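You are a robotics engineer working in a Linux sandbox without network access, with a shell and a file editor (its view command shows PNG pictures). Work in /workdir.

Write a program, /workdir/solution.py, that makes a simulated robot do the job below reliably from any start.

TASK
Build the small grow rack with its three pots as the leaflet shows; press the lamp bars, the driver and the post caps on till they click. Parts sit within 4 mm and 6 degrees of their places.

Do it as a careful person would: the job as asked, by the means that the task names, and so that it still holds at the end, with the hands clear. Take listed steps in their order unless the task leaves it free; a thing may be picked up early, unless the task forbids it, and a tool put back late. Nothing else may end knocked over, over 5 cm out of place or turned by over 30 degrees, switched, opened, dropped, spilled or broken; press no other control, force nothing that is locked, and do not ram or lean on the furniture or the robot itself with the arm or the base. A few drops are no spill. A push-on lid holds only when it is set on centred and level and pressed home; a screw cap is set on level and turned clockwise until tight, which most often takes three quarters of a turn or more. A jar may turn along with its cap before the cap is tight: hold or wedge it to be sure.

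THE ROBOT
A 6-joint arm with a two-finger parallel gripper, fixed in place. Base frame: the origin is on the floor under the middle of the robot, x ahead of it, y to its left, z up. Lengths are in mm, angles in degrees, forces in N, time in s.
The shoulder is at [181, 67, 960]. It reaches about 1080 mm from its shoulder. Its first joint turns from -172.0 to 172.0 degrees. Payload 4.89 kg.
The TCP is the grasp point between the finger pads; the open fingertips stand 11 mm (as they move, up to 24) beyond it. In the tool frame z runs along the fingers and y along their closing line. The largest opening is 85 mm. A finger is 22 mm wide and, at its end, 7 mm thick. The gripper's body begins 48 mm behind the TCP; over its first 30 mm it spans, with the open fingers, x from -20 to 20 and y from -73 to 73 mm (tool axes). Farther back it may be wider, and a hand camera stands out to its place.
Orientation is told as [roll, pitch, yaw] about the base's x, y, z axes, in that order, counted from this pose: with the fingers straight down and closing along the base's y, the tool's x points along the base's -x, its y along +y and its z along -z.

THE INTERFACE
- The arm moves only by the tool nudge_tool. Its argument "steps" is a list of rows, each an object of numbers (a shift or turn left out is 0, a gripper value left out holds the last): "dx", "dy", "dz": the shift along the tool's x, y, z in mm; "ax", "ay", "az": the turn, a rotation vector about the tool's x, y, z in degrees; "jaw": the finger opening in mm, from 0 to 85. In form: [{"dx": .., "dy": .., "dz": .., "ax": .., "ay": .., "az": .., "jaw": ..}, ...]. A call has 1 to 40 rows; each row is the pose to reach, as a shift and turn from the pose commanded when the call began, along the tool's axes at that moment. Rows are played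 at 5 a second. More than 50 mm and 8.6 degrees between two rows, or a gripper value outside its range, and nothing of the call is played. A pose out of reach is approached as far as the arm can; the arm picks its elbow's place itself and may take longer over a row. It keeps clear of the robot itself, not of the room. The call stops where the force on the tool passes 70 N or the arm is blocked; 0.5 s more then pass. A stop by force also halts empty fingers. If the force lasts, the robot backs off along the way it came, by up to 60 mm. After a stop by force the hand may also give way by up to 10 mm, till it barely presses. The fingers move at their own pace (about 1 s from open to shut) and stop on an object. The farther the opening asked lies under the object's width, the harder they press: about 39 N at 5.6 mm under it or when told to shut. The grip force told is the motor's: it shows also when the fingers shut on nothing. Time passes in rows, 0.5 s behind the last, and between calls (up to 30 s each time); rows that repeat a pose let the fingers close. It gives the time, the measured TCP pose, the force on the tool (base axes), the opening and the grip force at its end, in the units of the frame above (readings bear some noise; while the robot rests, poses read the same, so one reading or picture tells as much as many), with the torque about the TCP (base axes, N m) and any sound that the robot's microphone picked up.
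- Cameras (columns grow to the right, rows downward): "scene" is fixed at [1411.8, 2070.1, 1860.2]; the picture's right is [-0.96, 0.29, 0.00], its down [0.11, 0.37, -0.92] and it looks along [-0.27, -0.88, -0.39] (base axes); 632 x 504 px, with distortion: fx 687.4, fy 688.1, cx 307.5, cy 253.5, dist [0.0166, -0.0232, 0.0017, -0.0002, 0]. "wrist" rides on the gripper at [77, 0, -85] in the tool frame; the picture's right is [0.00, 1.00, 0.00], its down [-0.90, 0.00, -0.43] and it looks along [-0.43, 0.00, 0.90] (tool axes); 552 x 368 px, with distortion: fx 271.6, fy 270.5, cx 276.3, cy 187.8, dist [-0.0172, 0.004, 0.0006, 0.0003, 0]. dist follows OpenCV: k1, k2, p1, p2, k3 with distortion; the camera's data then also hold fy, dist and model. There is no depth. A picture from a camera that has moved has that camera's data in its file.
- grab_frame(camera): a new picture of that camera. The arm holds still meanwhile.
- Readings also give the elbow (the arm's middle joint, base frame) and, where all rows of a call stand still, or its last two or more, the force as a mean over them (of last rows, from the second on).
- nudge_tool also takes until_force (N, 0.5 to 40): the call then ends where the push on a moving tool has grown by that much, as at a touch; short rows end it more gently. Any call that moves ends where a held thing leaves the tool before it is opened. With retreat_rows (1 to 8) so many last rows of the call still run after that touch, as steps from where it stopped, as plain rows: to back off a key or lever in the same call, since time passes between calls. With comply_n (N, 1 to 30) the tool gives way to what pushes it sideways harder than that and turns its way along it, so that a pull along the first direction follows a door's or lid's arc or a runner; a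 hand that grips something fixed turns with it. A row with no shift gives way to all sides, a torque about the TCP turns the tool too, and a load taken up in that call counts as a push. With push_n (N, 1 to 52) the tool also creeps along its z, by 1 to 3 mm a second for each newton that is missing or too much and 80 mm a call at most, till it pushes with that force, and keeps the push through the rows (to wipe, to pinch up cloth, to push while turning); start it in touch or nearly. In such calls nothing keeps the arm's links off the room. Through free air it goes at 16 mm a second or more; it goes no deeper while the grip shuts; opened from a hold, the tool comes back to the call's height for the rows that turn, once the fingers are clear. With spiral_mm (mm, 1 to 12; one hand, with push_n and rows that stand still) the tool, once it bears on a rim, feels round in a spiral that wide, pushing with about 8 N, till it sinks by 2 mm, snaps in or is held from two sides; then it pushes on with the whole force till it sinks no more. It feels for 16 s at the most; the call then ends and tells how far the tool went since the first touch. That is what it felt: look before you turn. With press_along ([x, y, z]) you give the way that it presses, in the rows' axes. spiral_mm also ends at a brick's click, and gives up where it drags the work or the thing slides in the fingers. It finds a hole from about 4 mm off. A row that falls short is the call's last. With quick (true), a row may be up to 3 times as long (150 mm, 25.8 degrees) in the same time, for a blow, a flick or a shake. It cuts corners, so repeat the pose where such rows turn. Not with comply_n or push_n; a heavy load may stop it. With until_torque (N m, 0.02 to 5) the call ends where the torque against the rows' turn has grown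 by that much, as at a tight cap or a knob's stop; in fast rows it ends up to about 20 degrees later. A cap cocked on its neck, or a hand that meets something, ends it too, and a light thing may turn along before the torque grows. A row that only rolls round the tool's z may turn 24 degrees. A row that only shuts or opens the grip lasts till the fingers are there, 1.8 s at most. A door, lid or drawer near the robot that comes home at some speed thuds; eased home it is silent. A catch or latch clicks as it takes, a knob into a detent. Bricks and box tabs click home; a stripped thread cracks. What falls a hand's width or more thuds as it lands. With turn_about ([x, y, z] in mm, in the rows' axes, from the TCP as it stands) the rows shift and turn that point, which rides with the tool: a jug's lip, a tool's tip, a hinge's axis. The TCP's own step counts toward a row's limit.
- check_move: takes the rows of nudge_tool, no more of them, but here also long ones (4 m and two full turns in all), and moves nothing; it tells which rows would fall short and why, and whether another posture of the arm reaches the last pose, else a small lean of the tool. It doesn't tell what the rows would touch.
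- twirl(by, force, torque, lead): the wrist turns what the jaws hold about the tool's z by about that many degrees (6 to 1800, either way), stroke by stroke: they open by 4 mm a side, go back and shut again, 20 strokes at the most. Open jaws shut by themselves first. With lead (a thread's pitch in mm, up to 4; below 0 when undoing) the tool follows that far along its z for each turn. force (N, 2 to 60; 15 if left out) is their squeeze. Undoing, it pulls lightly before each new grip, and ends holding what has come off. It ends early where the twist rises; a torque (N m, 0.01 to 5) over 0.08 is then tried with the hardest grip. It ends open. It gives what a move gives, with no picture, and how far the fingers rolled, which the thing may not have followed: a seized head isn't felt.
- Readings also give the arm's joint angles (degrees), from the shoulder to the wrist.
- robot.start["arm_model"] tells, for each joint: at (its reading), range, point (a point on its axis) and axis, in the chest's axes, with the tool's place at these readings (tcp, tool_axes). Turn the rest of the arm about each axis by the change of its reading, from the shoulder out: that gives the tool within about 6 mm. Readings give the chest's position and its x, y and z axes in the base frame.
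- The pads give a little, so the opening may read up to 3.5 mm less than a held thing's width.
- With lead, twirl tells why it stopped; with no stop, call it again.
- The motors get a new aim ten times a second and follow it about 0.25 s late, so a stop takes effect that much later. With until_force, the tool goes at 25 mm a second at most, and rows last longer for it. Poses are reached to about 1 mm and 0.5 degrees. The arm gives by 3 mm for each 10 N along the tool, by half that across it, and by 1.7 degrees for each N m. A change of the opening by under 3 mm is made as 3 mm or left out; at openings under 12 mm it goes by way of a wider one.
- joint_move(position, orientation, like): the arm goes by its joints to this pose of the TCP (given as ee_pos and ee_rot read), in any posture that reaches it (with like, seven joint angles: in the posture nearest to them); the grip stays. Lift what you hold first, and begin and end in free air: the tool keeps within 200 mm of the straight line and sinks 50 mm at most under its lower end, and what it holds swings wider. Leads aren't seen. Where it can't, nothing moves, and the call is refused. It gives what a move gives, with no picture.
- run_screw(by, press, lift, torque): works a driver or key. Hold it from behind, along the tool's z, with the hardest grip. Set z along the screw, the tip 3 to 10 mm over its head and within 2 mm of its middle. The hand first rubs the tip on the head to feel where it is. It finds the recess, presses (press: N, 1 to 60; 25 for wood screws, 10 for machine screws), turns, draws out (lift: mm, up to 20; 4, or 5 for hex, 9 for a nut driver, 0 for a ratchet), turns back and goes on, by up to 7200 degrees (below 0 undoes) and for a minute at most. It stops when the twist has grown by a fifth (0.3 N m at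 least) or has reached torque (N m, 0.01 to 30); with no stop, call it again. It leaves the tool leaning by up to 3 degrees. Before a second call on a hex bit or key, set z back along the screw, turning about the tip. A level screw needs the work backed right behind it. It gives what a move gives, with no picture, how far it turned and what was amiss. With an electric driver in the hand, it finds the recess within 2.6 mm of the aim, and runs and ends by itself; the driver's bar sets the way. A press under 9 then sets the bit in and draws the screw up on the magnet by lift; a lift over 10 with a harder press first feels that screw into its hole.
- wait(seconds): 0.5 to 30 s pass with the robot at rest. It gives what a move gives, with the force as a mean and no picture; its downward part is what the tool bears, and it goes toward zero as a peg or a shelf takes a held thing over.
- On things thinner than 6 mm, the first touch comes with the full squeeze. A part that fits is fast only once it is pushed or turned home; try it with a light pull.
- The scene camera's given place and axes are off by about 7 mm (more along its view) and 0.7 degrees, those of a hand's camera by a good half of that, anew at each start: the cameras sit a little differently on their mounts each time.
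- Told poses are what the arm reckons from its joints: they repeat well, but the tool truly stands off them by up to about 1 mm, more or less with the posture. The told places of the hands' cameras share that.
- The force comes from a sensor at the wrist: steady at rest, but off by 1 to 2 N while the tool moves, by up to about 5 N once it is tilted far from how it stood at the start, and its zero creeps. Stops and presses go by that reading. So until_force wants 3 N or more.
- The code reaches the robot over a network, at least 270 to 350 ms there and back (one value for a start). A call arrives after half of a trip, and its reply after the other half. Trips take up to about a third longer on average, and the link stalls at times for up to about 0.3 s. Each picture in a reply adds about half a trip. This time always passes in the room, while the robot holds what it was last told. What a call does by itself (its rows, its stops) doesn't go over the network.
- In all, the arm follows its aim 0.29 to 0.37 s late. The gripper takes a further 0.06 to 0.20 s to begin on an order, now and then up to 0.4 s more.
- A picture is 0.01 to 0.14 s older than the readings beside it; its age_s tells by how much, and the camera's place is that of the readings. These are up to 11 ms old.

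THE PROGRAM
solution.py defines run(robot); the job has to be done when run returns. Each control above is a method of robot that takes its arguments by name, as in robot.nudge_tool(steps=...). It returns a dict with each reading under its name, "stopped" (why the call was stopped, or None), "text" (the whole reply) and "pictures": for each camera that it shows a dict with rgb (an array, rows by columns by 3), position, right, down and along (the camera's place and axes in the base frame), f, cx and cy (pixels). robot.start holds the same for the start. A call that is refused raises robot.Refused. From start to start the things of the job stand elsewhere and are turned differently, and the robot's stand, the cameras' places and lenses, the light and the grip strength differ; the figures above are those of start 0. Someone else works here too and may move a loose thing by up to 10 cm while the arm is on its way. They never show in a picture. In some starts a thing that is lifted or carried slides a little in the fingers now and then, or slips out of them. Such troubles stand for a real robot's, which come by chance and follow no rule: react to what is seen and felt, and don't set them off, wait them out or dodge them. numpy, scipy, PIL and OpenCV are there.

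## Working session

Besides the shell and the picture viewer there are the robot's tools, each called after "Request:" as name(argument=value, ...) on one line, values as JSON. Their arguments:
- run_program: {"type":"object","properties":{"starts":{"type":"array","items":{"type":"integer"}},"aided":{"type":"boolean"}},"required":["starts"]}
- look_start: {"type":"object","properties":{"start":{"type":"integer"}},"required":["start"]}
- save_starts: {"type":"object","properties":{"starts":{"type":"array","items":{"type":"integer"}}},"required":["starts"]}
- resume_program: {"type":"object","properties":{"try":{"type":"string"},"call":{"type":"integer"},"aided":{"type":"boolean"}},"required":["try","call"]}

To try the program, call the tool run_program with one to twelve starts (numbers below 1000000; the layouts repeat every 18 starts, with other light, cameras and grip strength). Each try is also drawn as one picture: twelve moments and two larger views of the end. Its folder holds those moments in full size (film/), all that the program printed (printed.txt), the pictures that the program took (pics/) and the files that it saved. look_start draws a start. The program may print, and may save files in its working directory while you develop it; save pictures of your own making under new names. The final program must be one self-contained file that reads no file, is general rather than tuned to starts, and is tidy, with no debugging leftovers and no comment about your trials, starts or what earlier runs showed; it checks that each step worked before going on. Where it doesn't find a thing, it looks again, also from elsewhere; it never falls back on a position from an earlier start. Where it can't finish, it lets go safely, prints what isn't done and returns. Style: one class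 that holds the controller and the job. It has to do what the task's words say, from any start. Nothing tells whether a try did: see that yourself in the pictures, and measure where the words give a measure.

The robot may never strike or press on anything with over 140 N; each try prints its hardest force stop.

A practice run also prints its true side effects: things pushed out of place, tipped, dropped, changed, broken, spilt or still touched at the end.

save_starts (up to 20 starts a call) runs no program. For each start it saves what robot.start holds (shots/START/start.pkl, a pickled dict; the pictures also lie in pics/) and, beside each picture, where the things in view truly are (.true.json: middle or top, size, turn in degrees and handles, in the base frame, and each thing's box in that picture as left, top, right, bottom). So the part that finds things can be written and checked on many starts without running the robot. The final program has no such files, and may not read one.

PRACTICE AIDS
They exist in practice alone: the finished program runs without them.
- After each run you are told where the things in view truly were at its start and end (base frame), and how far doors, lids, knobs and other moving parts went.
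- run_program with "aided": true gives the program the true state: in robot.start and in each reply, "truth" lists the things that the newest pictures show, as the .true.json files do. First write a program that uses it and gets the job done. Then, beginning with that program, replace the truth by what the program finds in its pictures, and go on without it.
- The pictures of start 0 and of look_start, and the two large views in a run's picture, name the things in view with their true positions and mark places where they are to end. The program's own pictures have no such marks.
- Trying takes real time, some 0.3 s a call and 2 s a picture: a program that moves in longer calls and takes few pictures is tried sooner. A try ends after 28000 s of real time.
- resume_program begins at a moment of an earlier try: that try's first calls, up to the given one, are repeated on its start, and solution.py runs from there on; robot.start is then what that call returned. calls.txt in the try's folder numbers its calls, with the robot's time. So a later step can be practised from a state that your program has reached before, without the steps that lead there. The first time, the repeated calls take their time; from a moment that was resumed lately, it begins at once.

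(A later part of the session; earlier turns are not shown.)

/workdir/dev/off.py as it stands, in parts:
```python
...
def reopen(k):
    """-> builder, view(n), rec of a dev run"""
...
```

```bash
cd /workdir && cat src/b_motion.py; cat dev/tail.py
```

```text
    # ---------------------------------------------------------------- the arm

    @property
    def tool(self):
        """The measured pose of the TCP."""
        pose = shift(*self.reading["ee_pos"])
        pose[:3, :3] = Rotation.from_euler("xyz", self.reading["ee_rot"], degrees=True).as_matrix()
        return self.world @ pose @ DOWN

    @property
    def aim(self):
        """The commanded pose of the TCP, from which rows count."""
        return self.world @ self.commanded

    @property
    def force(self):
        return self.world[:3, :3] @ self.reading["wrist_force"]

    @staticmethod
    def measure_arm(model, chest):
        """The arm's axis and link lengths."""
        point, axis = np.array(model["point"]), np.array(model["axis"])
        flat = point - np.outer(point @ axis[1], axis[1])
        wrist = point[6] + axis[6] * ((point[5] - point[6]) @ axis[6])
        side = (wrist - point[0]) @ axis[1]
        return SimpleNamespace(
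            foot=point[0] + chest, upper=np.linalg.norm(flat[3] - flat[1]), fore=np.linalg.norm(flat[4] - flat[3]),
            side=side, link=abs((wrist - point[4]) @ axis[5]), hand=np.linalg.norm(wrist - model["tcp"]))

    def posture(self, pose, reserve=10):
        """The arm's links for a pose of the TCP, as rows of position and radius; None if it is out of reach."""
        arm, pose = self.links, inverse(self.world) @ pose
        wrist = pose[:3, 3] - arm.hand * pose[:3, 2] - arm.foot
        spread = np.hypot(*wrist[:2])
        if spread < 260 + reserve or pose[2, 2] > -0.35:
            return None
        pan = np.arctan2(wrist[1], wrist[0]) - np.arcsin(arm.side / spread)
        if not PAN_RANGE[0] < np.degrees(pan) < PAN_RANGE[1]:
            return None
        out, across = np.array([np.cos(pan), np.sin(pan), 0]), np.array([-np.sin(pan), np.cos(pan), 0])
        link = cross(pose[:3, 2], across)
        link /= np.linalg.norm(link)
        corner = wrist - arm.link * link
        end = corner - arm.side * across
        span = np.linalg.norm(end)
        roll = np.degrees(np.arctan2(-link @ pose[:3, 1], -link @ pose[:3, 0]))
        near_stand = end[2] < reserve - 70 and end @ out < 320 + reserve
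        if near_stand or not 200 < span < arm.upper + arm.fore - reserve or abs(roll) > 172 - 0.3 * reserve:
            return None
        lift = (np.arctan2(end[2], end @ out)
                + np.arccos((span ** 2 + arm.upper ** 2 - arm.fore ** 2) / (2 * span * arm.upper)))
        elbow = arm.upper * (np.cos(lift) * out + np.sin(lift) * Z)
        joints = [wrist, (wrist + corner) / 2, corner, (corner + end) / 2, *np.linspace(end, elbow, 7)]
        return np.c_[apply(self.world, np.array(joints) + arm.foot), np.full(len(joints), 58.0)]

    def lean_and_twist(self, pose):
        """An orientation as a lean from straight down and a twist, counted the way that the wrist can go."""
        axis = cross(-Z, pose[:3, 2])
        lean = axis / (np.linalg.norm(axis) + 1e-9) * angle(-Z, pose[:3, 2])
        twist = heading((turn(-lean) @ pose @ DOWN)[:3, 0])
        wrist = pose[:3, 3] - self.links.hand * pose[:3, 2] - apply(self.world, self.links.foot)
        middle = heading(wrist) - np.degrees(np.arcsin(min(1.0, self.links.side / np.hypot(*wrist[:2]))))
        return np.array([*lean, middle + (twist - middle + 180) % 360 - 180])

    def between(self, start, end, step, degrees=7.5):
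        """Poses along a straight move, without its start."""
        a, b = self.lean_and_twist(start), self.lean_and_twist(end)
        turning = np.linalg.norm(b[:3] - a[:3]) + abs(b[3] - a[3])
        count = int(max(np.linalg.norm(end[:3, 3] - start[:3, 3]) / step, turning / degrees)) + 1
        poses = []
        for k in np.arange(1, count + 1) / count:
            mixed = a + k * (b - a)
            poses.append(shift(*(start + k * (end - start))[:3, 3]) @ turn(mixed[:3]) @ turn(Z, mixed[3]) @ DOWN)
        return poses

    def call(self, control, **arguments):
        try:
            return control(**arguments)
        except self.robot.Refused as refusal:
            raise self.Failed(f"a call was refused ({refusal})") from refusal

    def play(self, poses, **options):
        """Sends poses as rows. Tells whether all of them were played."""
        while poses:
            origin = self.aim
            steps = [inverse(origin) @ pose for pose in poses[:40]]
            rows = [dict(zip(("dx", "dy", "dz", "ax", "ay", "az", "jaw"),
                             map(float, (*step[:3, 3], *rotation_vector(step), self.jaw)))) for step in steps]
            self.note(self.call(self.robot.nudge_tool, steps=rows, **options))
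            self.commanded = inverse(self.world) @ poses[len(rows) - 1]
            if self.reading["stopped"]:
                on_line = "row's line" in self.reading["stopped"]
                self.commanded = inverse(self.world) @ (self.nearest_on([origin, *poses[:40]], self.tool)
                                                        if on_line else self.tool)
                self.doubt = 3.0
                return False
            poses = poses[40:]
        return True

    @staticmethod
    def nearest_on(path, pose):
        """The pose on a path that lies nearest to a pose."""
        poses = np.concatenate([np.linspace(a, b, 21) for a, b in zip(path, path[1:])])
        best = poses[np.argmin(np.linalg.norm((poses - pose)[:, :3] * [50, 50, 50, 1], axis=(1, 2)))].copy()
        best[:3, :3] = Rotation.from_matrix(best[:3, :3]).as_matrix()
        return best

    def note(self, reading):
        self.reading = reading
        self.clicked |= any(line.startswith("heard") and ("snap" in line or "click" in line)
                            for line in reading["text"].splitlines())

    def move(self, *stops, step=45.0):
        """Goes through free air by straight lines, pausing at each corner."""
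        poses, start = [], self.aim
        for stop in stops:
            poses += self.between(start, stop, step) + [stop]
            start = stop
        if not self.play(poses):
            raise self.Failed(self.reading["stopped"].split(";")[0])
        if np.linalg.norm(self.tool[:3, 3] - self.aim[:3, 3]) > 8:
            self.commanded, self.doubt = inverse(self.world) @ self.tool, 10.0
            raise self.Failed("the arm fell short of a pose")
        self.track_aim()

    def track_aim(self):
        """The commanded pose isn't told, so its estimate is drawn toward where the free tool comes to rest."""
        share, error = self.doubt / (self.doubt + 1), inverse(self.aim) @ self.tool
        self.commanded = self.commanded @ shift(*error[:3, 3] * share) @ turn(rotation_vector(error), share)
        self.doubt = share + 0.05

    def feel(self, way, limit, step=2.0):
        """Shifts the tool slowly until it is pushed back with limit N. Tells whether it met something."""
        start = self.aim
        if self.play(self.between(start, shift(*way) @ start, step), until_force=limit):
            return False
        if "as much as was asked" not in self.reading["stopped"]:
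            raise self.Failed(self.reading["stopped"].split(";")[0])
        return True

    def set_jaw(self, opening):
        opening = float(np.clip(opening, 0, 85))
        if opening != self.jaw:
            self.jaw = opening
            self.play([self.aim] * 2)

    # ---------------------------------------------------------------- keeping clear

    def obstacles(self, without=(), extra=None):
        """The blocks of the station, of the parts and (unless extra is given) of uncharted space, stacked."""
        blocks = STATION + self.background + (self.uncharted if extra is None else extra)
        for part in self.parts:
            if part is not self.held and not any(part is other for other in without):
                blocks += [(part.pose @ pose, half, radius) for pose, half, radius in part.shape.blocks]
        return stack(blocks)

    @staticmethod
    def gaps(balls, obstacles):
        """How far each ball (a row of position and radius) is from the obstacles, up to 30 mm."""
        poses, halves, radii = obstacles
        middle = balls[:, :3].mean(0)
        size = (np.linalg.norm(balls[:, :3] - middle, axis=1) + balls[:, 3]).max()
        gaps = abs(np.einsum("mi,mij->mj", middle - poses[:, :3, 3], poses[:, :3, :3])) - halves
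        near = np.linalg.norm(np.maximum(gaps, 0), axis=1) < size + 30
        if not near.any():
            return np.full(len(balls), 30.0)
        poses, halves, radii = poses[near], halves[near], radii[near, None]
        q = abs((balls[:, :3] - poses[:, None, :3, 3]) @ poses[:, :3, :3]) - halves[:, None]
        x, y, z = q[..., 0] + radii, q[..., 1] + radii, q[..., 2]
        flat = np.hypot(np.maximum(x, 0), np.maximum(y, 0)) + np.minimum(np.maximum(x, y), 0) - radii
        gaps = np.hypot(np.maximum(flat, 0), np.maximum(z, 0)) + np.minimum(np.maximum(flat, z), 0)
        return np.minimum(30.0, gaps.min(0) - balls[:, 3])

    def clearance(self, balls, obstacles):
        return self.gaps(balls, obstacles).min()

    @staticmethod
    def hidden(points, eye, obstacles):
        """For each point, whether an obstacle stands between it and the eye."""
        poses, halves, radii = obstacles
        halves = (halves - np.c_[radii, radii, 0 * radii] * 0.12)[:, None]
        starts = (points - poses[:, None, :3, 3]) @ poses[:, :3, :3]
        ways = (eye - points) @ poses[:, :3, :3] + 1e-9
        a, b = (-halves - starts) / ways, (halves - starts) / ways
        skip = 3 / np.linalg.norm(eye - points, axis=1)
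        return (np.maximum(np.minimum(a, b).max(2), skip) < np.minimum(np.maximum(a, b).min(2), 1)).any(0)

    def room(self, pose, balls, obstacles):
        """The clearance of the arm and of balls that ride with the tool; far below 0 if out of reach."""
        arm = self.posture(pose, 6)
        if arm is None:
            return -999.0
        return min(self.clearance(carry(pose, balls), obstacles), self.clearance(arm, obstacles))

    def rise(self, pose, balls, obstacles):
        """Poses that lift the tool step by step, giving way to obstacles and to the limit of the arm's reach."""
        def ease(pose):
            return min(self.room(pose, balls, obstacles), 22) - 30 * (self.posture(pose, 12) is None)

        path = [pose]
        while path[-1][2, 3] < CEILING:
            best = shift(z=12) @ path[-1]
            if ease(best) < 22:
                sides = [shift(*apply(turn(Z, way), size * X)) @ best for size in (5, 12) for way in range(0, 360, 45)]
                best = max([best, *sides], key=lambda pose: ease(pose) - 0.1 * np.linalg.norm((pose - best)[:3, 3]))
            path.append(best)
        return path

    @staticmethod
    def corners(path):
        """The poses at which a path bends or ends."""
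        path = [b for a, b in zip([0, *path], path) if not np.allclose(a, b, atol=0.01)]
        return [b for a, b, c in zip(path, path[1:], path[2:]) if not np.allclose(b - a, c - b, atol=0.01)] + path[-1:]

    def routes(self, start, goal, balls, obstacles):
        """Lists of stops from one pose to another, the shortest first. They cross well above all loose parts."""
        tallest = max([0] + [part.shape.hull[:, 2].max() for part in self.loose()
                             if part.name != "post" and part is not self.held])
        lowest = tallest + 10 + max(np.max(balls[:, 3] - balls[:, :3] @ end[2, :3]) for end in (start, goal))
        lower_end = min(start[2, 3], goal[2, 3])
        if lower_end > lowest or np.linalg.norm((goal - start)[:2, 3]) < 30:
            yield [goal]
        rises, routes = [self.rise(end, balls, obstacles) for end in (start, goal)], []
        for height in np.arange(max(lowest, lower_end), CEILING, 24):
            up, down = (self.corners([pose for pose in path if pose[2, 3] < height + 12] or path[:1]) for path in rises)
            detours = [[]]
            for y in (-130, -220):
                first, last = (shift(y=min(0.0, y - pose[1, 3])) @ pose for pose in (up[-1], down[-1]))
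                detours += [[first], [last], [first, last]]
                detours += [[first, shift(x) @ last, shift(x) @ down[-1]] for x in (-70, 70)]
                detours += [[shift(x) @ up[-1], shift(x) @ first, last] for x in (-70, 70)]
            routes += [[start, *up, *detour, *down[::-1], goal] for detour in detours]
        routes.sort(key=lambda route: np.sum(np.linalg.norm(np.diff(route, axis=0)[:, :3, 3], axis=1) + 10))
        yield from map(self.corners, routes)

    def find_route(self, goal):
        """Stops that lead to a pose over or round whatever is in the way, with what the hand holds, or None."""
        start, obstacles = self.aim, self.obstacles()
        balls = hand_balls(self.reading["width"])
        if self.held:
            balls = np.vstack([balls, carry(self.held.grip, self.held.shape.skin)])
        ends = [(end[:3, 3], self.clearance(carry(end, balls), obstacles) if end is start and self.posture(end) is None
                 else self.room(end, balls, obstacles)) for end in (start, goal)]
        if ends[1][1] <= 0:
            return None
        known = {}

        def lack(a, b):
            """By how much a stretch comes too near to things; near the route's ends it may be as near as they are."""
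            key, worst = a.tobytes() + b.tobytes(), 0.0
            for pose in () if key in known else self.between(a, b, 15, 6):
                wanted = min(20.0, *(room - 1 + (0.12 - min(room, 0) / 60) * np.linalg.norm(pose[:3, 3] - at)
                                     for at, room in ends))
                worst = max(worst, (wanted - self.room(pose, balls, obstacles)) / max(wanted, 2))
                if worst > 0.75:
                    break
            return known.setdefault(key, worst)

        best, least = None, 0.75
        for route in self.routes(start, goal, balls, obstacles):
            stretches = list(zip((start, *route), route))
            if all(lack(*stretch) < least for stretch in stretches):
                best, least = route, max(lack(*stretch) for stretch in stretches) - 0.1
                if least < 0:
                    break
        return best

    def travel(self, goal):
        route = self.find_route(goal)
        if route is None:
            raise self.Failed("no free way for the arm")
        self.move(*route, step=30 if self.held else 45)



# ================= development only
import warnings; warnings.simplefilter("ignore", UserWarning)
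import pickle as _pk, traceback as _tb, time as _time
_LOG = []; _FITS = []
def _f(T): return f"[{T[0,3]:.1f} {T[1,3]:.1f} {T[2,3]:.1f}|{' '.join('%.1f' % a for a in Rotation.from_matrix(T[:3,:3]).as_euler('xyz', degrees=True))}]"
def dbg(*a): _LOG.append(' '.join(_f(x) if isinstance(x, np.ndarray) and x.shape == (4, 4) else str(np.round(x, 2)) if isinstance(x, (np.ndarray, float, np.floating)) else str(x) for x in a))
class _Rec:
    def __init__(s, robot): s.r = robot; s.start = robot.start; s.Refused = robot.Refused; s.n = 0; s.b = None; s.views = {}
    def __getattr__(s, name):
        def call(**k):
            r = s.last = getattr(s.r, name)(**k); s.n += 1
            if name == 'grab_frame': dbg(f'  #{s.n} pic')
            elif 'ee_pos' in r:
                s.b.reading = r
                extra = [l.replace("the commanded pose now lies on the row's line, as far along as the tool got", '').replace('the force on the tool changed by as much as was asked', 'FORCE') for l in r['text'].splitlines() if not l.startswith(('t:', 'ee_', 'wrist_f', 'torque', 'width', 'gripper_f', 'joint', 'elbow', 'chest', 'mean', 'joints allow'))]
                dbg(f'  #{s.n} t{r["t"]} n{len(k.get("steps", ()))}', {a: b for a, b in k.items() if a not in ('steps', 'press_along')} or '', s.b.tool @ DOWN, 'w', r['width'], 'g', r['gripper_force'], 'F', s.b.force.round(1), *extra)
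            return r
        return call
def run(robot):
    rec = _Rec(robot); b = rec.b = RackBuilder(rec); t0 = _time.process_time()
    snap, fit = b.snap, b.fit
    def snap2():
        v = snap(); v.n = rec.n; rec.views[v.n] = (v.opening, b.world.copy(), b.mount_error.copy(), b.gain.copy(), [(p.name, p.pose.copy(), p.built_in) for p in b.parts], b.held and (b.held.name, b.held.grip.copy())); return v
    def fit2(views, shape, pose, *a, **k):
        r = fit(views, shape, pose, *a, **k)
        _FITS.append((rec.n, [v.n for v in views], [n for n in SHAPES if SHAPES[n] is shape][0], pose.copy(), r[0].copy(), r[1], a, k)); return r
    b.snap, b.fit = snap2, fit2
    try:
        job(b, rec)
    except Exception:
        dbg(_tb.format_exc()); print(_tb.format_exc()[-300:])
    finally:
        dbg('cpu', _time.process_time() - t0); dbg('WORLD', repr(b.world.tolist()))
        open('log.txt', 'w').write('\n'.join(_LOG))
        _pk.dump(dict(views=rec.views, fits=_FITS, mount=b.mount, links=b.links, world=b.world, background=b.background), open('rec.pkl', 'wb'))
```

```bash
cd /workdir && for s in 118 122; do echo == $s; awk '/===== bar/{f=1} f' runs/052_start$s/log.txt | grep -v ' pic$' | cut -c1-260 | head -48; done
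```

```text
== 118
===== bar [-0.6 36.7 164.0|0.0 0.0 -0.0]
  #379 t935.4 n17  [-29.0 -150.9 143.9|-0.1 -4.2 34.9] w 85.0 g 0.1 F [-0.4 -0.1  0.8]
  #381 t940.4 n17  [30.2 -150.7 144.1|0.0 -4.3 145.2] w 85.0 g 0.0 F [-0.5  0.1  1.7]
  #383 t944.8 n14  [-27.2 -149.0 112.5|-0.2 25.6 -145.1] w 85.0 g 0.0 F [-0.1  0.7  0.1]
candidates [-0.1 -129.8 7.3|0.7 0.2 0.0] 0.97 [0.1 -124.4 22.4|85.9 0.1 -0.0] 0.43
ORIENT [-0.1 -129.9 7.2|0.0 0.0 -0.0] 0.97 0.1 0.99 [0.1 -124.4 22.4|85.3 0.0 -0.0] 0.63 0.77 0.54 [0.0 -130.0 23.2|-179.6 0.3 0.0] 0.95 -0.85 0.82 [0.1 -140.4 23.7|-94.7 0.0 -0.0] 0.63 0.77 0.54
INSPECT bar [-0.1 -129.9 7.2|0.0 0.0 -0.0]
PLAN 1.54 [-0.0 0.0 26.9|180.0 0.0 180.0] [-0.1 -129.9 7.2|-0.0 -0.0 180.0] [-0.6 36.7 164.0|-0.0 -0.0 180.0] 36 36
  #385 t949.7 n2  [-27.1 -148.9 112.4|-0.3 25.6 -145.1] w 36.8 g 0.1 F [-0.1  0.8  0.2]
  #386 t953.2 n12  [0.0 -130.1 56.8|0.1 -0.0 -179.9] w 36.8 g 0.0 F [-0.4 -1.2  0.4]
HOVER bar [-0.1 -129.9 7.2|-0.0 -0.0 180.0] [-0.4 -130.2 7.4|-0.0 -0.0 180.0] 0.97
  #388 t956.0 n6 {'until_force': 6} [0.1 -129.9 33.9|0.0 -0.0 -179.9] w 36.8 g 0.1 F [-0.8  0.3  0.1]
  #389 t958.0 n2  [0.0 -129.9 34.0|0.0 -0.0 -179.9] w 19.9 g 29.2 F [-0.4  0.   0.3]
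  #390 t959.8 n4  [0.1 -130.0 54.2|0.0 -0.0 -179.9] w 19.9 g 28.5 F [-0.6 -0.4 -0.6]
GRIP bar [-0.02  0.42 -0.8 ] [ 0.13 -0.13  0.07] [1.   0.96 0.88 0.88 0.88 0.88 0.87]
  #392 t965.3 n18  [0.1 37.1 220.9|0.0 -0.0 -179.9] w 19.9 g 28.2 F [-0.7 -1.  -1.2]
GRIP bar [ 0.01  0.47 -0.5 ] [0.15 0.1  0.07] [0.94 0.89 0.8  0.81 0.82 0.82 0.81]
  #394 t967.4 n3  [-0.1 37.0 202.1|0.0 -0.0 -179.9] w 19.9 g 28.1 F [-0.2 -0.5 -0.3]
  #395 t970.6 n13 {'until_force': 6} [-0.2 37.4 192.6|0.0 -0.0 -179.9] w 19.9 g 29.2 F [-0.1 -0.1  0.4] stopped in row 11: FORCE; 
DOWN bar [-0.2 -0.3 2.4|-0.1 0.1 0.0]
  #396 t973.6 n10 {'until_force': 14} [-0.2 37.7 192.6|0.0 -0.0 -179.9] w 19.9 g 28.7 F [-0.5 -0.8  0.6] stopped in row 10: FORCE; 
STAGE 14 4.37 False
  #397 t977.2 n13 {'until_force': 24} [-0.3 37.6 191.0|-0.2 -0.0 180.0] w 19.9 g 28.2 F [-0.1 -2.1 20.8] heard: snap
STAGE 24 2.77 True
PRESS bar [-0.1 -0.6 0.8|-0.3 0.1 -0.1] True
  #398 t979.5 n2  [-0.8 38.3 190.1|-0.1 -0.0 -179.9] w 36.0 g 0.1 F [-0.6 -0.7  0.5]
  #399 t981.3 n4  [-0.2 37.3 202.1|0.2 -0.4 -179.9] w 36.0 g 0.1 F [-1.1 -0.1  0.4]
===== bar [-0.6 -35.3 164.0|0.0 0.0 -0.0]
  #400 t987.6 n26  [-172.5 -207.3 139.2|-0.1 -4.5 35.0] w 36.0 g 0.0 F [-0.2  0.1  0.3]
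  #401 t989.8 n2  [-172.4 -207.4 139.2|-0.1 -4.5 35.0] w 84.7 g 0.1 F [-0.2 -0.1  0.5]
  #403 t994.8 n17  [-113.1 -207.3 139.7|0.1 -4.6 145.0] w 84.7 g 0.1 F [-0.5 -0.5  0.9]
  #405 t997.8 n7  [-172.2 -174.1 106.8|-0.3 25.8 154.9] w 84.7 g 0.0 F [-1.1 -0.7 -1.2]
candidates [-142.3 -186.8 4.5|0.0 -2.1 7.3] 0.98 [-142.3 -186.8 4.4|0.0 -2.1 7.3] 0.98 [-123.1 -184.3 5.2|0.1 -2.0 7.4] 0.83
ORIENT [-142.3 -186.8 4.4|0.0 -2.1 7.3] 0.98 0.19 1.01 [-143.9 -181.2 18.1|85.1 -1.8 7.3] 0.65 0.61 0.6 [-142.9 -186.9 20.3|179.7 -2.1 7.4] 0.96 -0.8 0.84 [-141.9 -197.0 19.5|-94.9 -1.8 7.3] 0.65 0.36 0.56
INSPECT bar [-142.3 -186.8 4.4|0.0 -2.1 7.3]
PLAN 1.66 [-0.0 0.0 26.9|180.0 0.0 180.0] [-142.3 -186.8 4.4|0.0 -2.1 7.3] [-0.6 -35.3 164.0|-0.0 -0.0 180.0] 36 36
  #407 t1003.0 n2  [-172.2 -174.1 106.9|-0.3 25.7 154.8] w 36.4 g 0.0 F [-0.8 -0.7 -1. ]
  #408 t1009.2 n26  [-143.5 -187.1 54.3|-0.1 -2.1 7.5] w 36.4 g 0.1 F [ 0.1 -0.1  0.6]
HOVER bar [-142.3 -186.8 4.4|0.0 -2.1 7.3] [-141.9 -186.4 4.7|0.0 -2.1 7.3] 0.98
  #410 t1011.9 n6 {'until_force': 6} [-143.7 -187.3 31.4|-0.1 -2.1 7.5] w 36.4 g 0.2 F [-0.7  0.8  0.3]
  #411 t1013.9 n2  [-143.7 -187.2 31.7|-0.1 -2.1 7.5] w 19.9 g 29.0 F [-0.6  0.5  0.6]
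  #412 t1015.6 n4  [-143.5 -187.3 50.9|-0.1 -2.1 7.5] w 19.9 g 29.0 F [-0.9  0.2 -0.6]
GRIP bar [-0.02  0.4  -1.07] [ 0.12 -0.12  0.33] [1.   0.96 0.88 0.88 0.88 0.88 0.88]
  #414 t1018.5 n32  [-144.2 -186.7 216.3|0.1 -2.1 7.5] w 0.0 g 23.2 F [0.4 0.1 0.3] heard: thud stopped in row 6: the held thing left the tool; the commanded pose is now the measured one
TROUBLE stopped in row 6: the held thing left the tool
  #415 t1020.4 n4  [-144.0 -186.9 216.2|-0.1 -2.1 7.5] w 0.0 g 23.3 F [-0.1  0.1  0.1]
  #416 t1022.4 n2  [-144.0 -186.9 216.2|-0.1 -2.1 7.5] w 36.0 g 0.1 F [-0.2 -0.1 -0.1]
  #417 t1024.2 n4  [-145.4 -187.0 241.5|-0.1 -2.1 7.5] w 36.0 g 0.2 F [-0.7  0.   0.2]
== 122
===== bar [-0.1 36.2 163.9|0.0 0.0 -0.2]
  #382 t954.3 n17  [-28.8 -151.4 144.2|0.1 -4.3 35.1] w 85.2 g 0.0 F [1.1 0.1 0.8]
  #384 t959.3 n17  [31.1 -150.7 145.1|-0.2 -4.3 145.1] w 85.2 g 0.0 F [-0.2 -0.4  0. ]
  #386 t963.6 n14  [-26.6 -148.5 112.6|0.0 25.4 -145.0] w 85.2 g 0.0 F [ 0.4 -0.5  1. ]
candidates [0.2 -129.9 7.4|0.7 0.0 -0.0] 0.97 [0.2 -129.8 7.4|0.9 0.0 -0.0] 0.97 [0.1 -122.1 12.9|76.5 0.1 0.0] 0.55
ORIENT [0.2 -130.0 7.3|0.0 0.0 -0.0] 0.97 0.13 0.99 [0.0 -124.4 22.1|85.5 0.1 0.0] 0.61 0.57 0.49 [0.2 -130.0 23.3|-179.5 -0.0 -0.0] 0.95 -0.67 0.85 [0.0 -140.3 23.4|-94.5 0.1 0.0] 0.61 0.57 0.49
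INSPECT bar [0.2 -130.0 7.3|0.0 0.0 -0.0]
PLAN 5.42 [-0.0 0.0 26.9|180.0 0.0 180.0] [0.2 -130.0 7.3|-0.0 -0.0 180.0] [-0.1 36.2 163.9|-0.0 -0.0 179.8] 26 36
  #388 t968.8 n2  [-26.4 -148.5 112.6|0.0 25.6 -145.1] w 26.0 g 0.0 F [ 0.4 -0.5  1.1]
  #389 t972.3 n12  [0.8 -129.8 57.3|0.2 -0.0 -180.0] w 26.0 g 0.1 F [ 0.1 -0.7  0.3]
HOVER bar [0.2 -130.0 7.3|-0.0 -0.0 180.0] [0.0 -130.3 7.5|-0.0 -0.0 180.0] 0.96
  #391 t975.0 n6 {'until_force': 6} [0.7 -130.4 34.4|0.2 -0.0 -180.0] w 26.0 g 0.0 F [ 0.1 -0.5  0.4]
  #392 t976.8 n2  [0.7 -130.4 34.4|0.2 -0.0 -180.0] w 20.0 g 42.1 F [-0.1 -0.6  0.8]
  #393 t978.6 n4  [0.4 -129.5 54.4|0.2 -0.0 -180.0] w 20.0 g 42.0 F [ 0.6  0.  -0.5]
GRIP bar [-0.    0.77 -0.66] [ 0.23 -0.03  0.04] [0.98 0.94 0.87 0.87 0.87 0.86 0.85]
  #395 t984.1 n18  [-0.1 37.2 221.5|0.2 -0.0 -180.0] w 20.0 g 41.8 F [ 0.4 -0.9 -0.3]
GRIP bar [ 0.    0.79 -0.34] [0.25 0.02 0.05] [0.93 0.89 0.81 0.8  0.81 0.81 0.81]
  #397 t986.2 n3  [0.6 36.4 203.3|0.2 -0.0 -180.0] w 20.0 g 41.9 F [ 0.3 -0.1 -0.2]
  #398 t989.3 n13 {'until_force': 6} [0.1 36.8 192.6|0.2 -0.0 -180.0] w 20.0 g 41.4 F [ 0.6 -0.3  0.8] stopped in row 11: FORCE; 
DOWN bar [0.3 0.2 2.0|-0.0 0.0 0.2]
  #399 t992.0 n9 {'until_force': 14} [0.1 37.2 192.6|0.2 -0.0 -180.0] w 20.0 g 41.9 F [ 0.7 -1.4  0.9] stopped in row 9: FORCE; 
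STAGE 14 3.98 False
  #400 t995.6 n13 {'until_force': 24} [0.5 37.0 191.5|0.1 -0.0 -180.0] w 20.0 g 41.7 F [ 0.8 -1.7 21.6] heard: snap
STAGE 24 2.88 True
PRESS bar [-0.1 -0.0 0.9|-0.1 0.0 0.2] True
  #401 t998.2 n2  [0.5 37.3 191.7|0.1 -0.0 -180.0] w 36.0 g 0.0 F [ 0.4 -0.3  0.3]
  #402 t1000.0 n4  [0.1 37.5 202.6|0.1 -0.0 -180.0] w 36.0 g 0.0 F [ 0.4 -0.6  0. ]
===== bar [-0.4 -35.8 163.9|0.0 0.0 -0.2]
  #403 t1006.4 n26  [-35.8 -189.2 145.7|-0.1 -4.6 35.0] w 36.0 g 0.1 F [ 0.1 -0.4  0.4]
  #404 t1008.6 n2  [-35.8 -189.2 145.8|-0.1 -4.6 35.0] w 85.2 g 0.0 F [-0.1 -0.6  0.2]
  #406 t1013.5 n17  [24.4 -188.0 146.1|0.2 -4.5 144.7] w 85.2 g 0.1 F [-0.1 -0.3  0. ]
  #408 t1016.9 n9  [-38.1 -161.6 114.1|-0.1 25.8 170.1] w 85.2 g 0.1 F [ 1.3 -0.7  0.4]
candidates [-5.7 -167.0 7.5|0.8 0.2 0.2] 0.96 [-5.8 -161.5 22.2|85.7 0.3 0.2] 0.4
ORIENT [-5.8 -167.1 7.4|0.0 0.0 0.2] 0.96 0.11 0.97 [-5.7 -161.5 22.1|85.4 0.3 0.2] 0.6 0.53 0.48 [-5.7 -167.2 23.3|-179.0 0.2 0.2] 0.91 -0.69 0.81 [-5.7 -177.4 23.4|-94.6 0.3 0.2] 0.6 0.53 0.48
INSPECT bar [-5.8 -167.1 7.4|0.0 0.0 0.2]
PLAN 1.54 [-0.0 0.0 26.9|180.0 0.0 180.0] [-5.8 -167.1 7.4|0.0 0.0 0.2] [-0.4 -35.8 163.9|-0.0 -0.0 179.8] 36 36
  #410 t1021.9 n2  [-38.0 -161.5 114.2|-0.1 25.8 170.0] w 36.4 g 0.2 F [ 1.1 -0.8  0.4]
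  #411 t1028.9 n30  [-5.6 -167.5 57.2|0.1 0.0 0.2] w 36.4 g 0.1 F [ 0.5 -0.5  0.7]
HOVER bar [-5.8 -167.1 7.4|0.0 0.0 0.2] [-6.3 -167.0 7.5|0.0 0.0 0.2] 0.95
  #413 t1031.7 n6 {'until_force': 6} [-5.5 -167.6 34.6|0.1 0.0 0.2] w 36.4 g 0.1 F [ 0.1 -0.6  0.6]
  #414 t1033.7 n2  [-5.5 -167.6 34.8|0.1 0.0 0.2] w 20.0 g 41.9 F [ 0. -1.  1.]
  #415 t1035.5 n4  [-5.7 -167.4 54.6|0.1 0.0 0.2] w 20.0 g 42.4 F [ 0.  -0.4 -0.6]
GRIP bar [-0.01  0.68 -0.42] [ 0.21 -0.09  0.07] [0.99 0.95 0.87 0.87 0.87 0.87 0.88]
  #417 t1038.9 n37  [-5.8 -165.8 210.8|0.2 0.0 6.5] w 0.0 g 31.1 F [-0.1 -0.8 -0.4] heard: thud stopped in row 8: the held thing left the tool; the commanded pose is now the measured one
TROUBLE stopped in row 8: the held thing left the tool
  #418 t1040.7 n4  [-5.7 -165.8 210.7|0.2 0.0 6.5] w 0.0 g 32.1 F [ 0.1 -0.8 -0.3]
  #419 t1042.7 n2  [-5.7 -165.8 210.7|0.2 0.0 6.5] w 36.0 g 0.1 F [ 0.  -1.1 -0.3]
  #420 t1044.5 n4  [-5.8 -166.3 235.6|0.2 0.0 6.5] w 36.0 g 0.0 F [ 0.5 -0.5 -0.4]
```

```bash
cd /workdir && for s in 118 122; do echo == $s; awk '/TROUBLE stopped in row . *: the held/{f=1} f' runs/052_start$s/log.txt | grep -v '^  #' | awk '/===== bar/{g=1} g' | cut -c1-300 | head -14; done
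cat > tmp/fb.py <<'E'
exec(open('dev/off.py').read())
ims=[]
for k,ns in (('052_start118',(433,435,437)),('052_start122',(436,438,440))):
    b,view,R=reopen(k)
    for n in ns:
        v=view(n)
        ims.append(np.clip(v.rgb,0,255).astype(np.uint8)[:,:,::-1])
cv2.imwrite('tmp/fb.png',np.vstack([np.hstack(ims[:3]),np.hstack(ims[3:])]))
E
export OMP_NUM_THREADS=1 OPENBLAS_NUM_THREADS=1; python3 tmp/fb.py
```

```text
== 118
===== bar [-0.6 -35.3 164.0|0.0 0.0 -0.0]
candidates [-144.4 -153.7 4.0|0.4 -2.1 15.7] 0.94 [-144.4 -153.9 4.1|-0.3 -2.1 15.7] 0.94 [-146.6 -146.6 9.5|74.0 -2.1 15.7] 0.57
ORIENT [-144.4 -153.7 4.0|0.4 -2.1 15.7] 0.94 -0.75 0.83 [-146.6 -146.5 9.5|74.5 -2.1 15.7] 0.72 0.9 0.66 [-144.9 -153.9 19.9|180.0 -2.1 15.8] 0.95 0.52 1.03 [-142.6 -161.4 13.8|-105.5 -2.1 15.7] 0.72 0.39 0.58
INSPECT bar [-144.4 -153.7 4.0|0.4 -2.1 15.7]
PLAN 1.64 [-0.0 0.0 26.9|180.0 0.0 180.0] [-144.4 -153.7 4.0|0.4 -2.1 15.7] [-0.6 -35.3 164.0|-0.0 -0.0 180.0] 36 36
HOVER bar [-144.4 -153.7 4.0|0.4 -2.1 15.7] [-143.8 -153.6 4.2|0.4 -2.1 15.7] 0.97
GRIP bar [-0.04  0.47 -1.17] [ 0.14 -0.27 -0.04] [0.99 0.95 0.88 0.87 0.87 0.88 0.88]
GRIP bar [0.01 0.41 0.94] [0.13 0.06 0.04] [0.96 0.92 0.84 0.84 0.84 0.84 0.85]
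DOWN bar [-0.7 0.2 1.4|0.1 0.3 -0.3]
STAGE 14 3.39 False
STAGE 24 3.29 False
STAGE 38 3.19 False
PRESS bar [0.3 -1.5 1.2|-0.4 -0.0 -0.3] False
BASE [-0.0 0.3 -0.0|0.0 0.0 0.2] 0.83
== 122
===== bar [-0.4 -35.8 163.9|0.0 0.0 -0.2]
candidates [-2.5 -228.5 -0.3|16.7 -1.9 5.9] 0.85 [-2.5 -228.7 -0.4|15.9 -1.8 5.9] 0.84 [-25.1 -231.1 -0.9|15.7 -1.8 5.9] 0.75
ORIENT [-2.6 -228.5 -0.3|16.9 -1.9 5.9] 0.86 -0.79 0.73 [-3.7 -223.5 9.2|91.9 -0.0 6.6] 0.52 0.67 0.62 [-2.6 -233.1 15.1|-163.2 -1.6 6.0] 0.73 0.66 0.8 [-1.9 -239.4 8.7|-88.1 -0.0 6.6] 0.52 0.67 0.62
INSPECT bar [-2.6 -228.5 -0.3|16.9 -1.9 5.9]
PLAN 2.88 [-0.0 0.0 26.9|180.0 0.0 180.0] [-2.6 -228.5 -0.3|16.9 -1.9 5.9] [-0.4 -35.8 163.9|-0.0 -0.0 179.8] 36 36
HOVER bar [-2.6 -228.5 -0.3|16.9 -1.9 5.9] [-3.2 -228.7 -0.3|16.9 -1.9 5.9] 1.0
GRIP bar [-0.05  0.61 -0.19] [ 0.19 -0.36  0.07] [1.   0.96 0.88 0.88 0.88 0.88 0.88]
GRIP bar [-0.    0.59  0.34] [ 0.18 -0.01  0.06] [0.97 0.92 0.83 0.84 0.86 0.86 0.85]
DOWN bar [-0.1 -0.6 1.0|-0.1 0.3 -0.0]
STAGE 14 3.0 False
STAGE 24 2.6 False
STAGE 38 2.2 False
PRESS bar [-0.1 -1.6 0.2|-0.7 0.2 -0.0] False
BASE [-0.2 0.1 -0.0|0.0 0.0 0.2] 0.79
```

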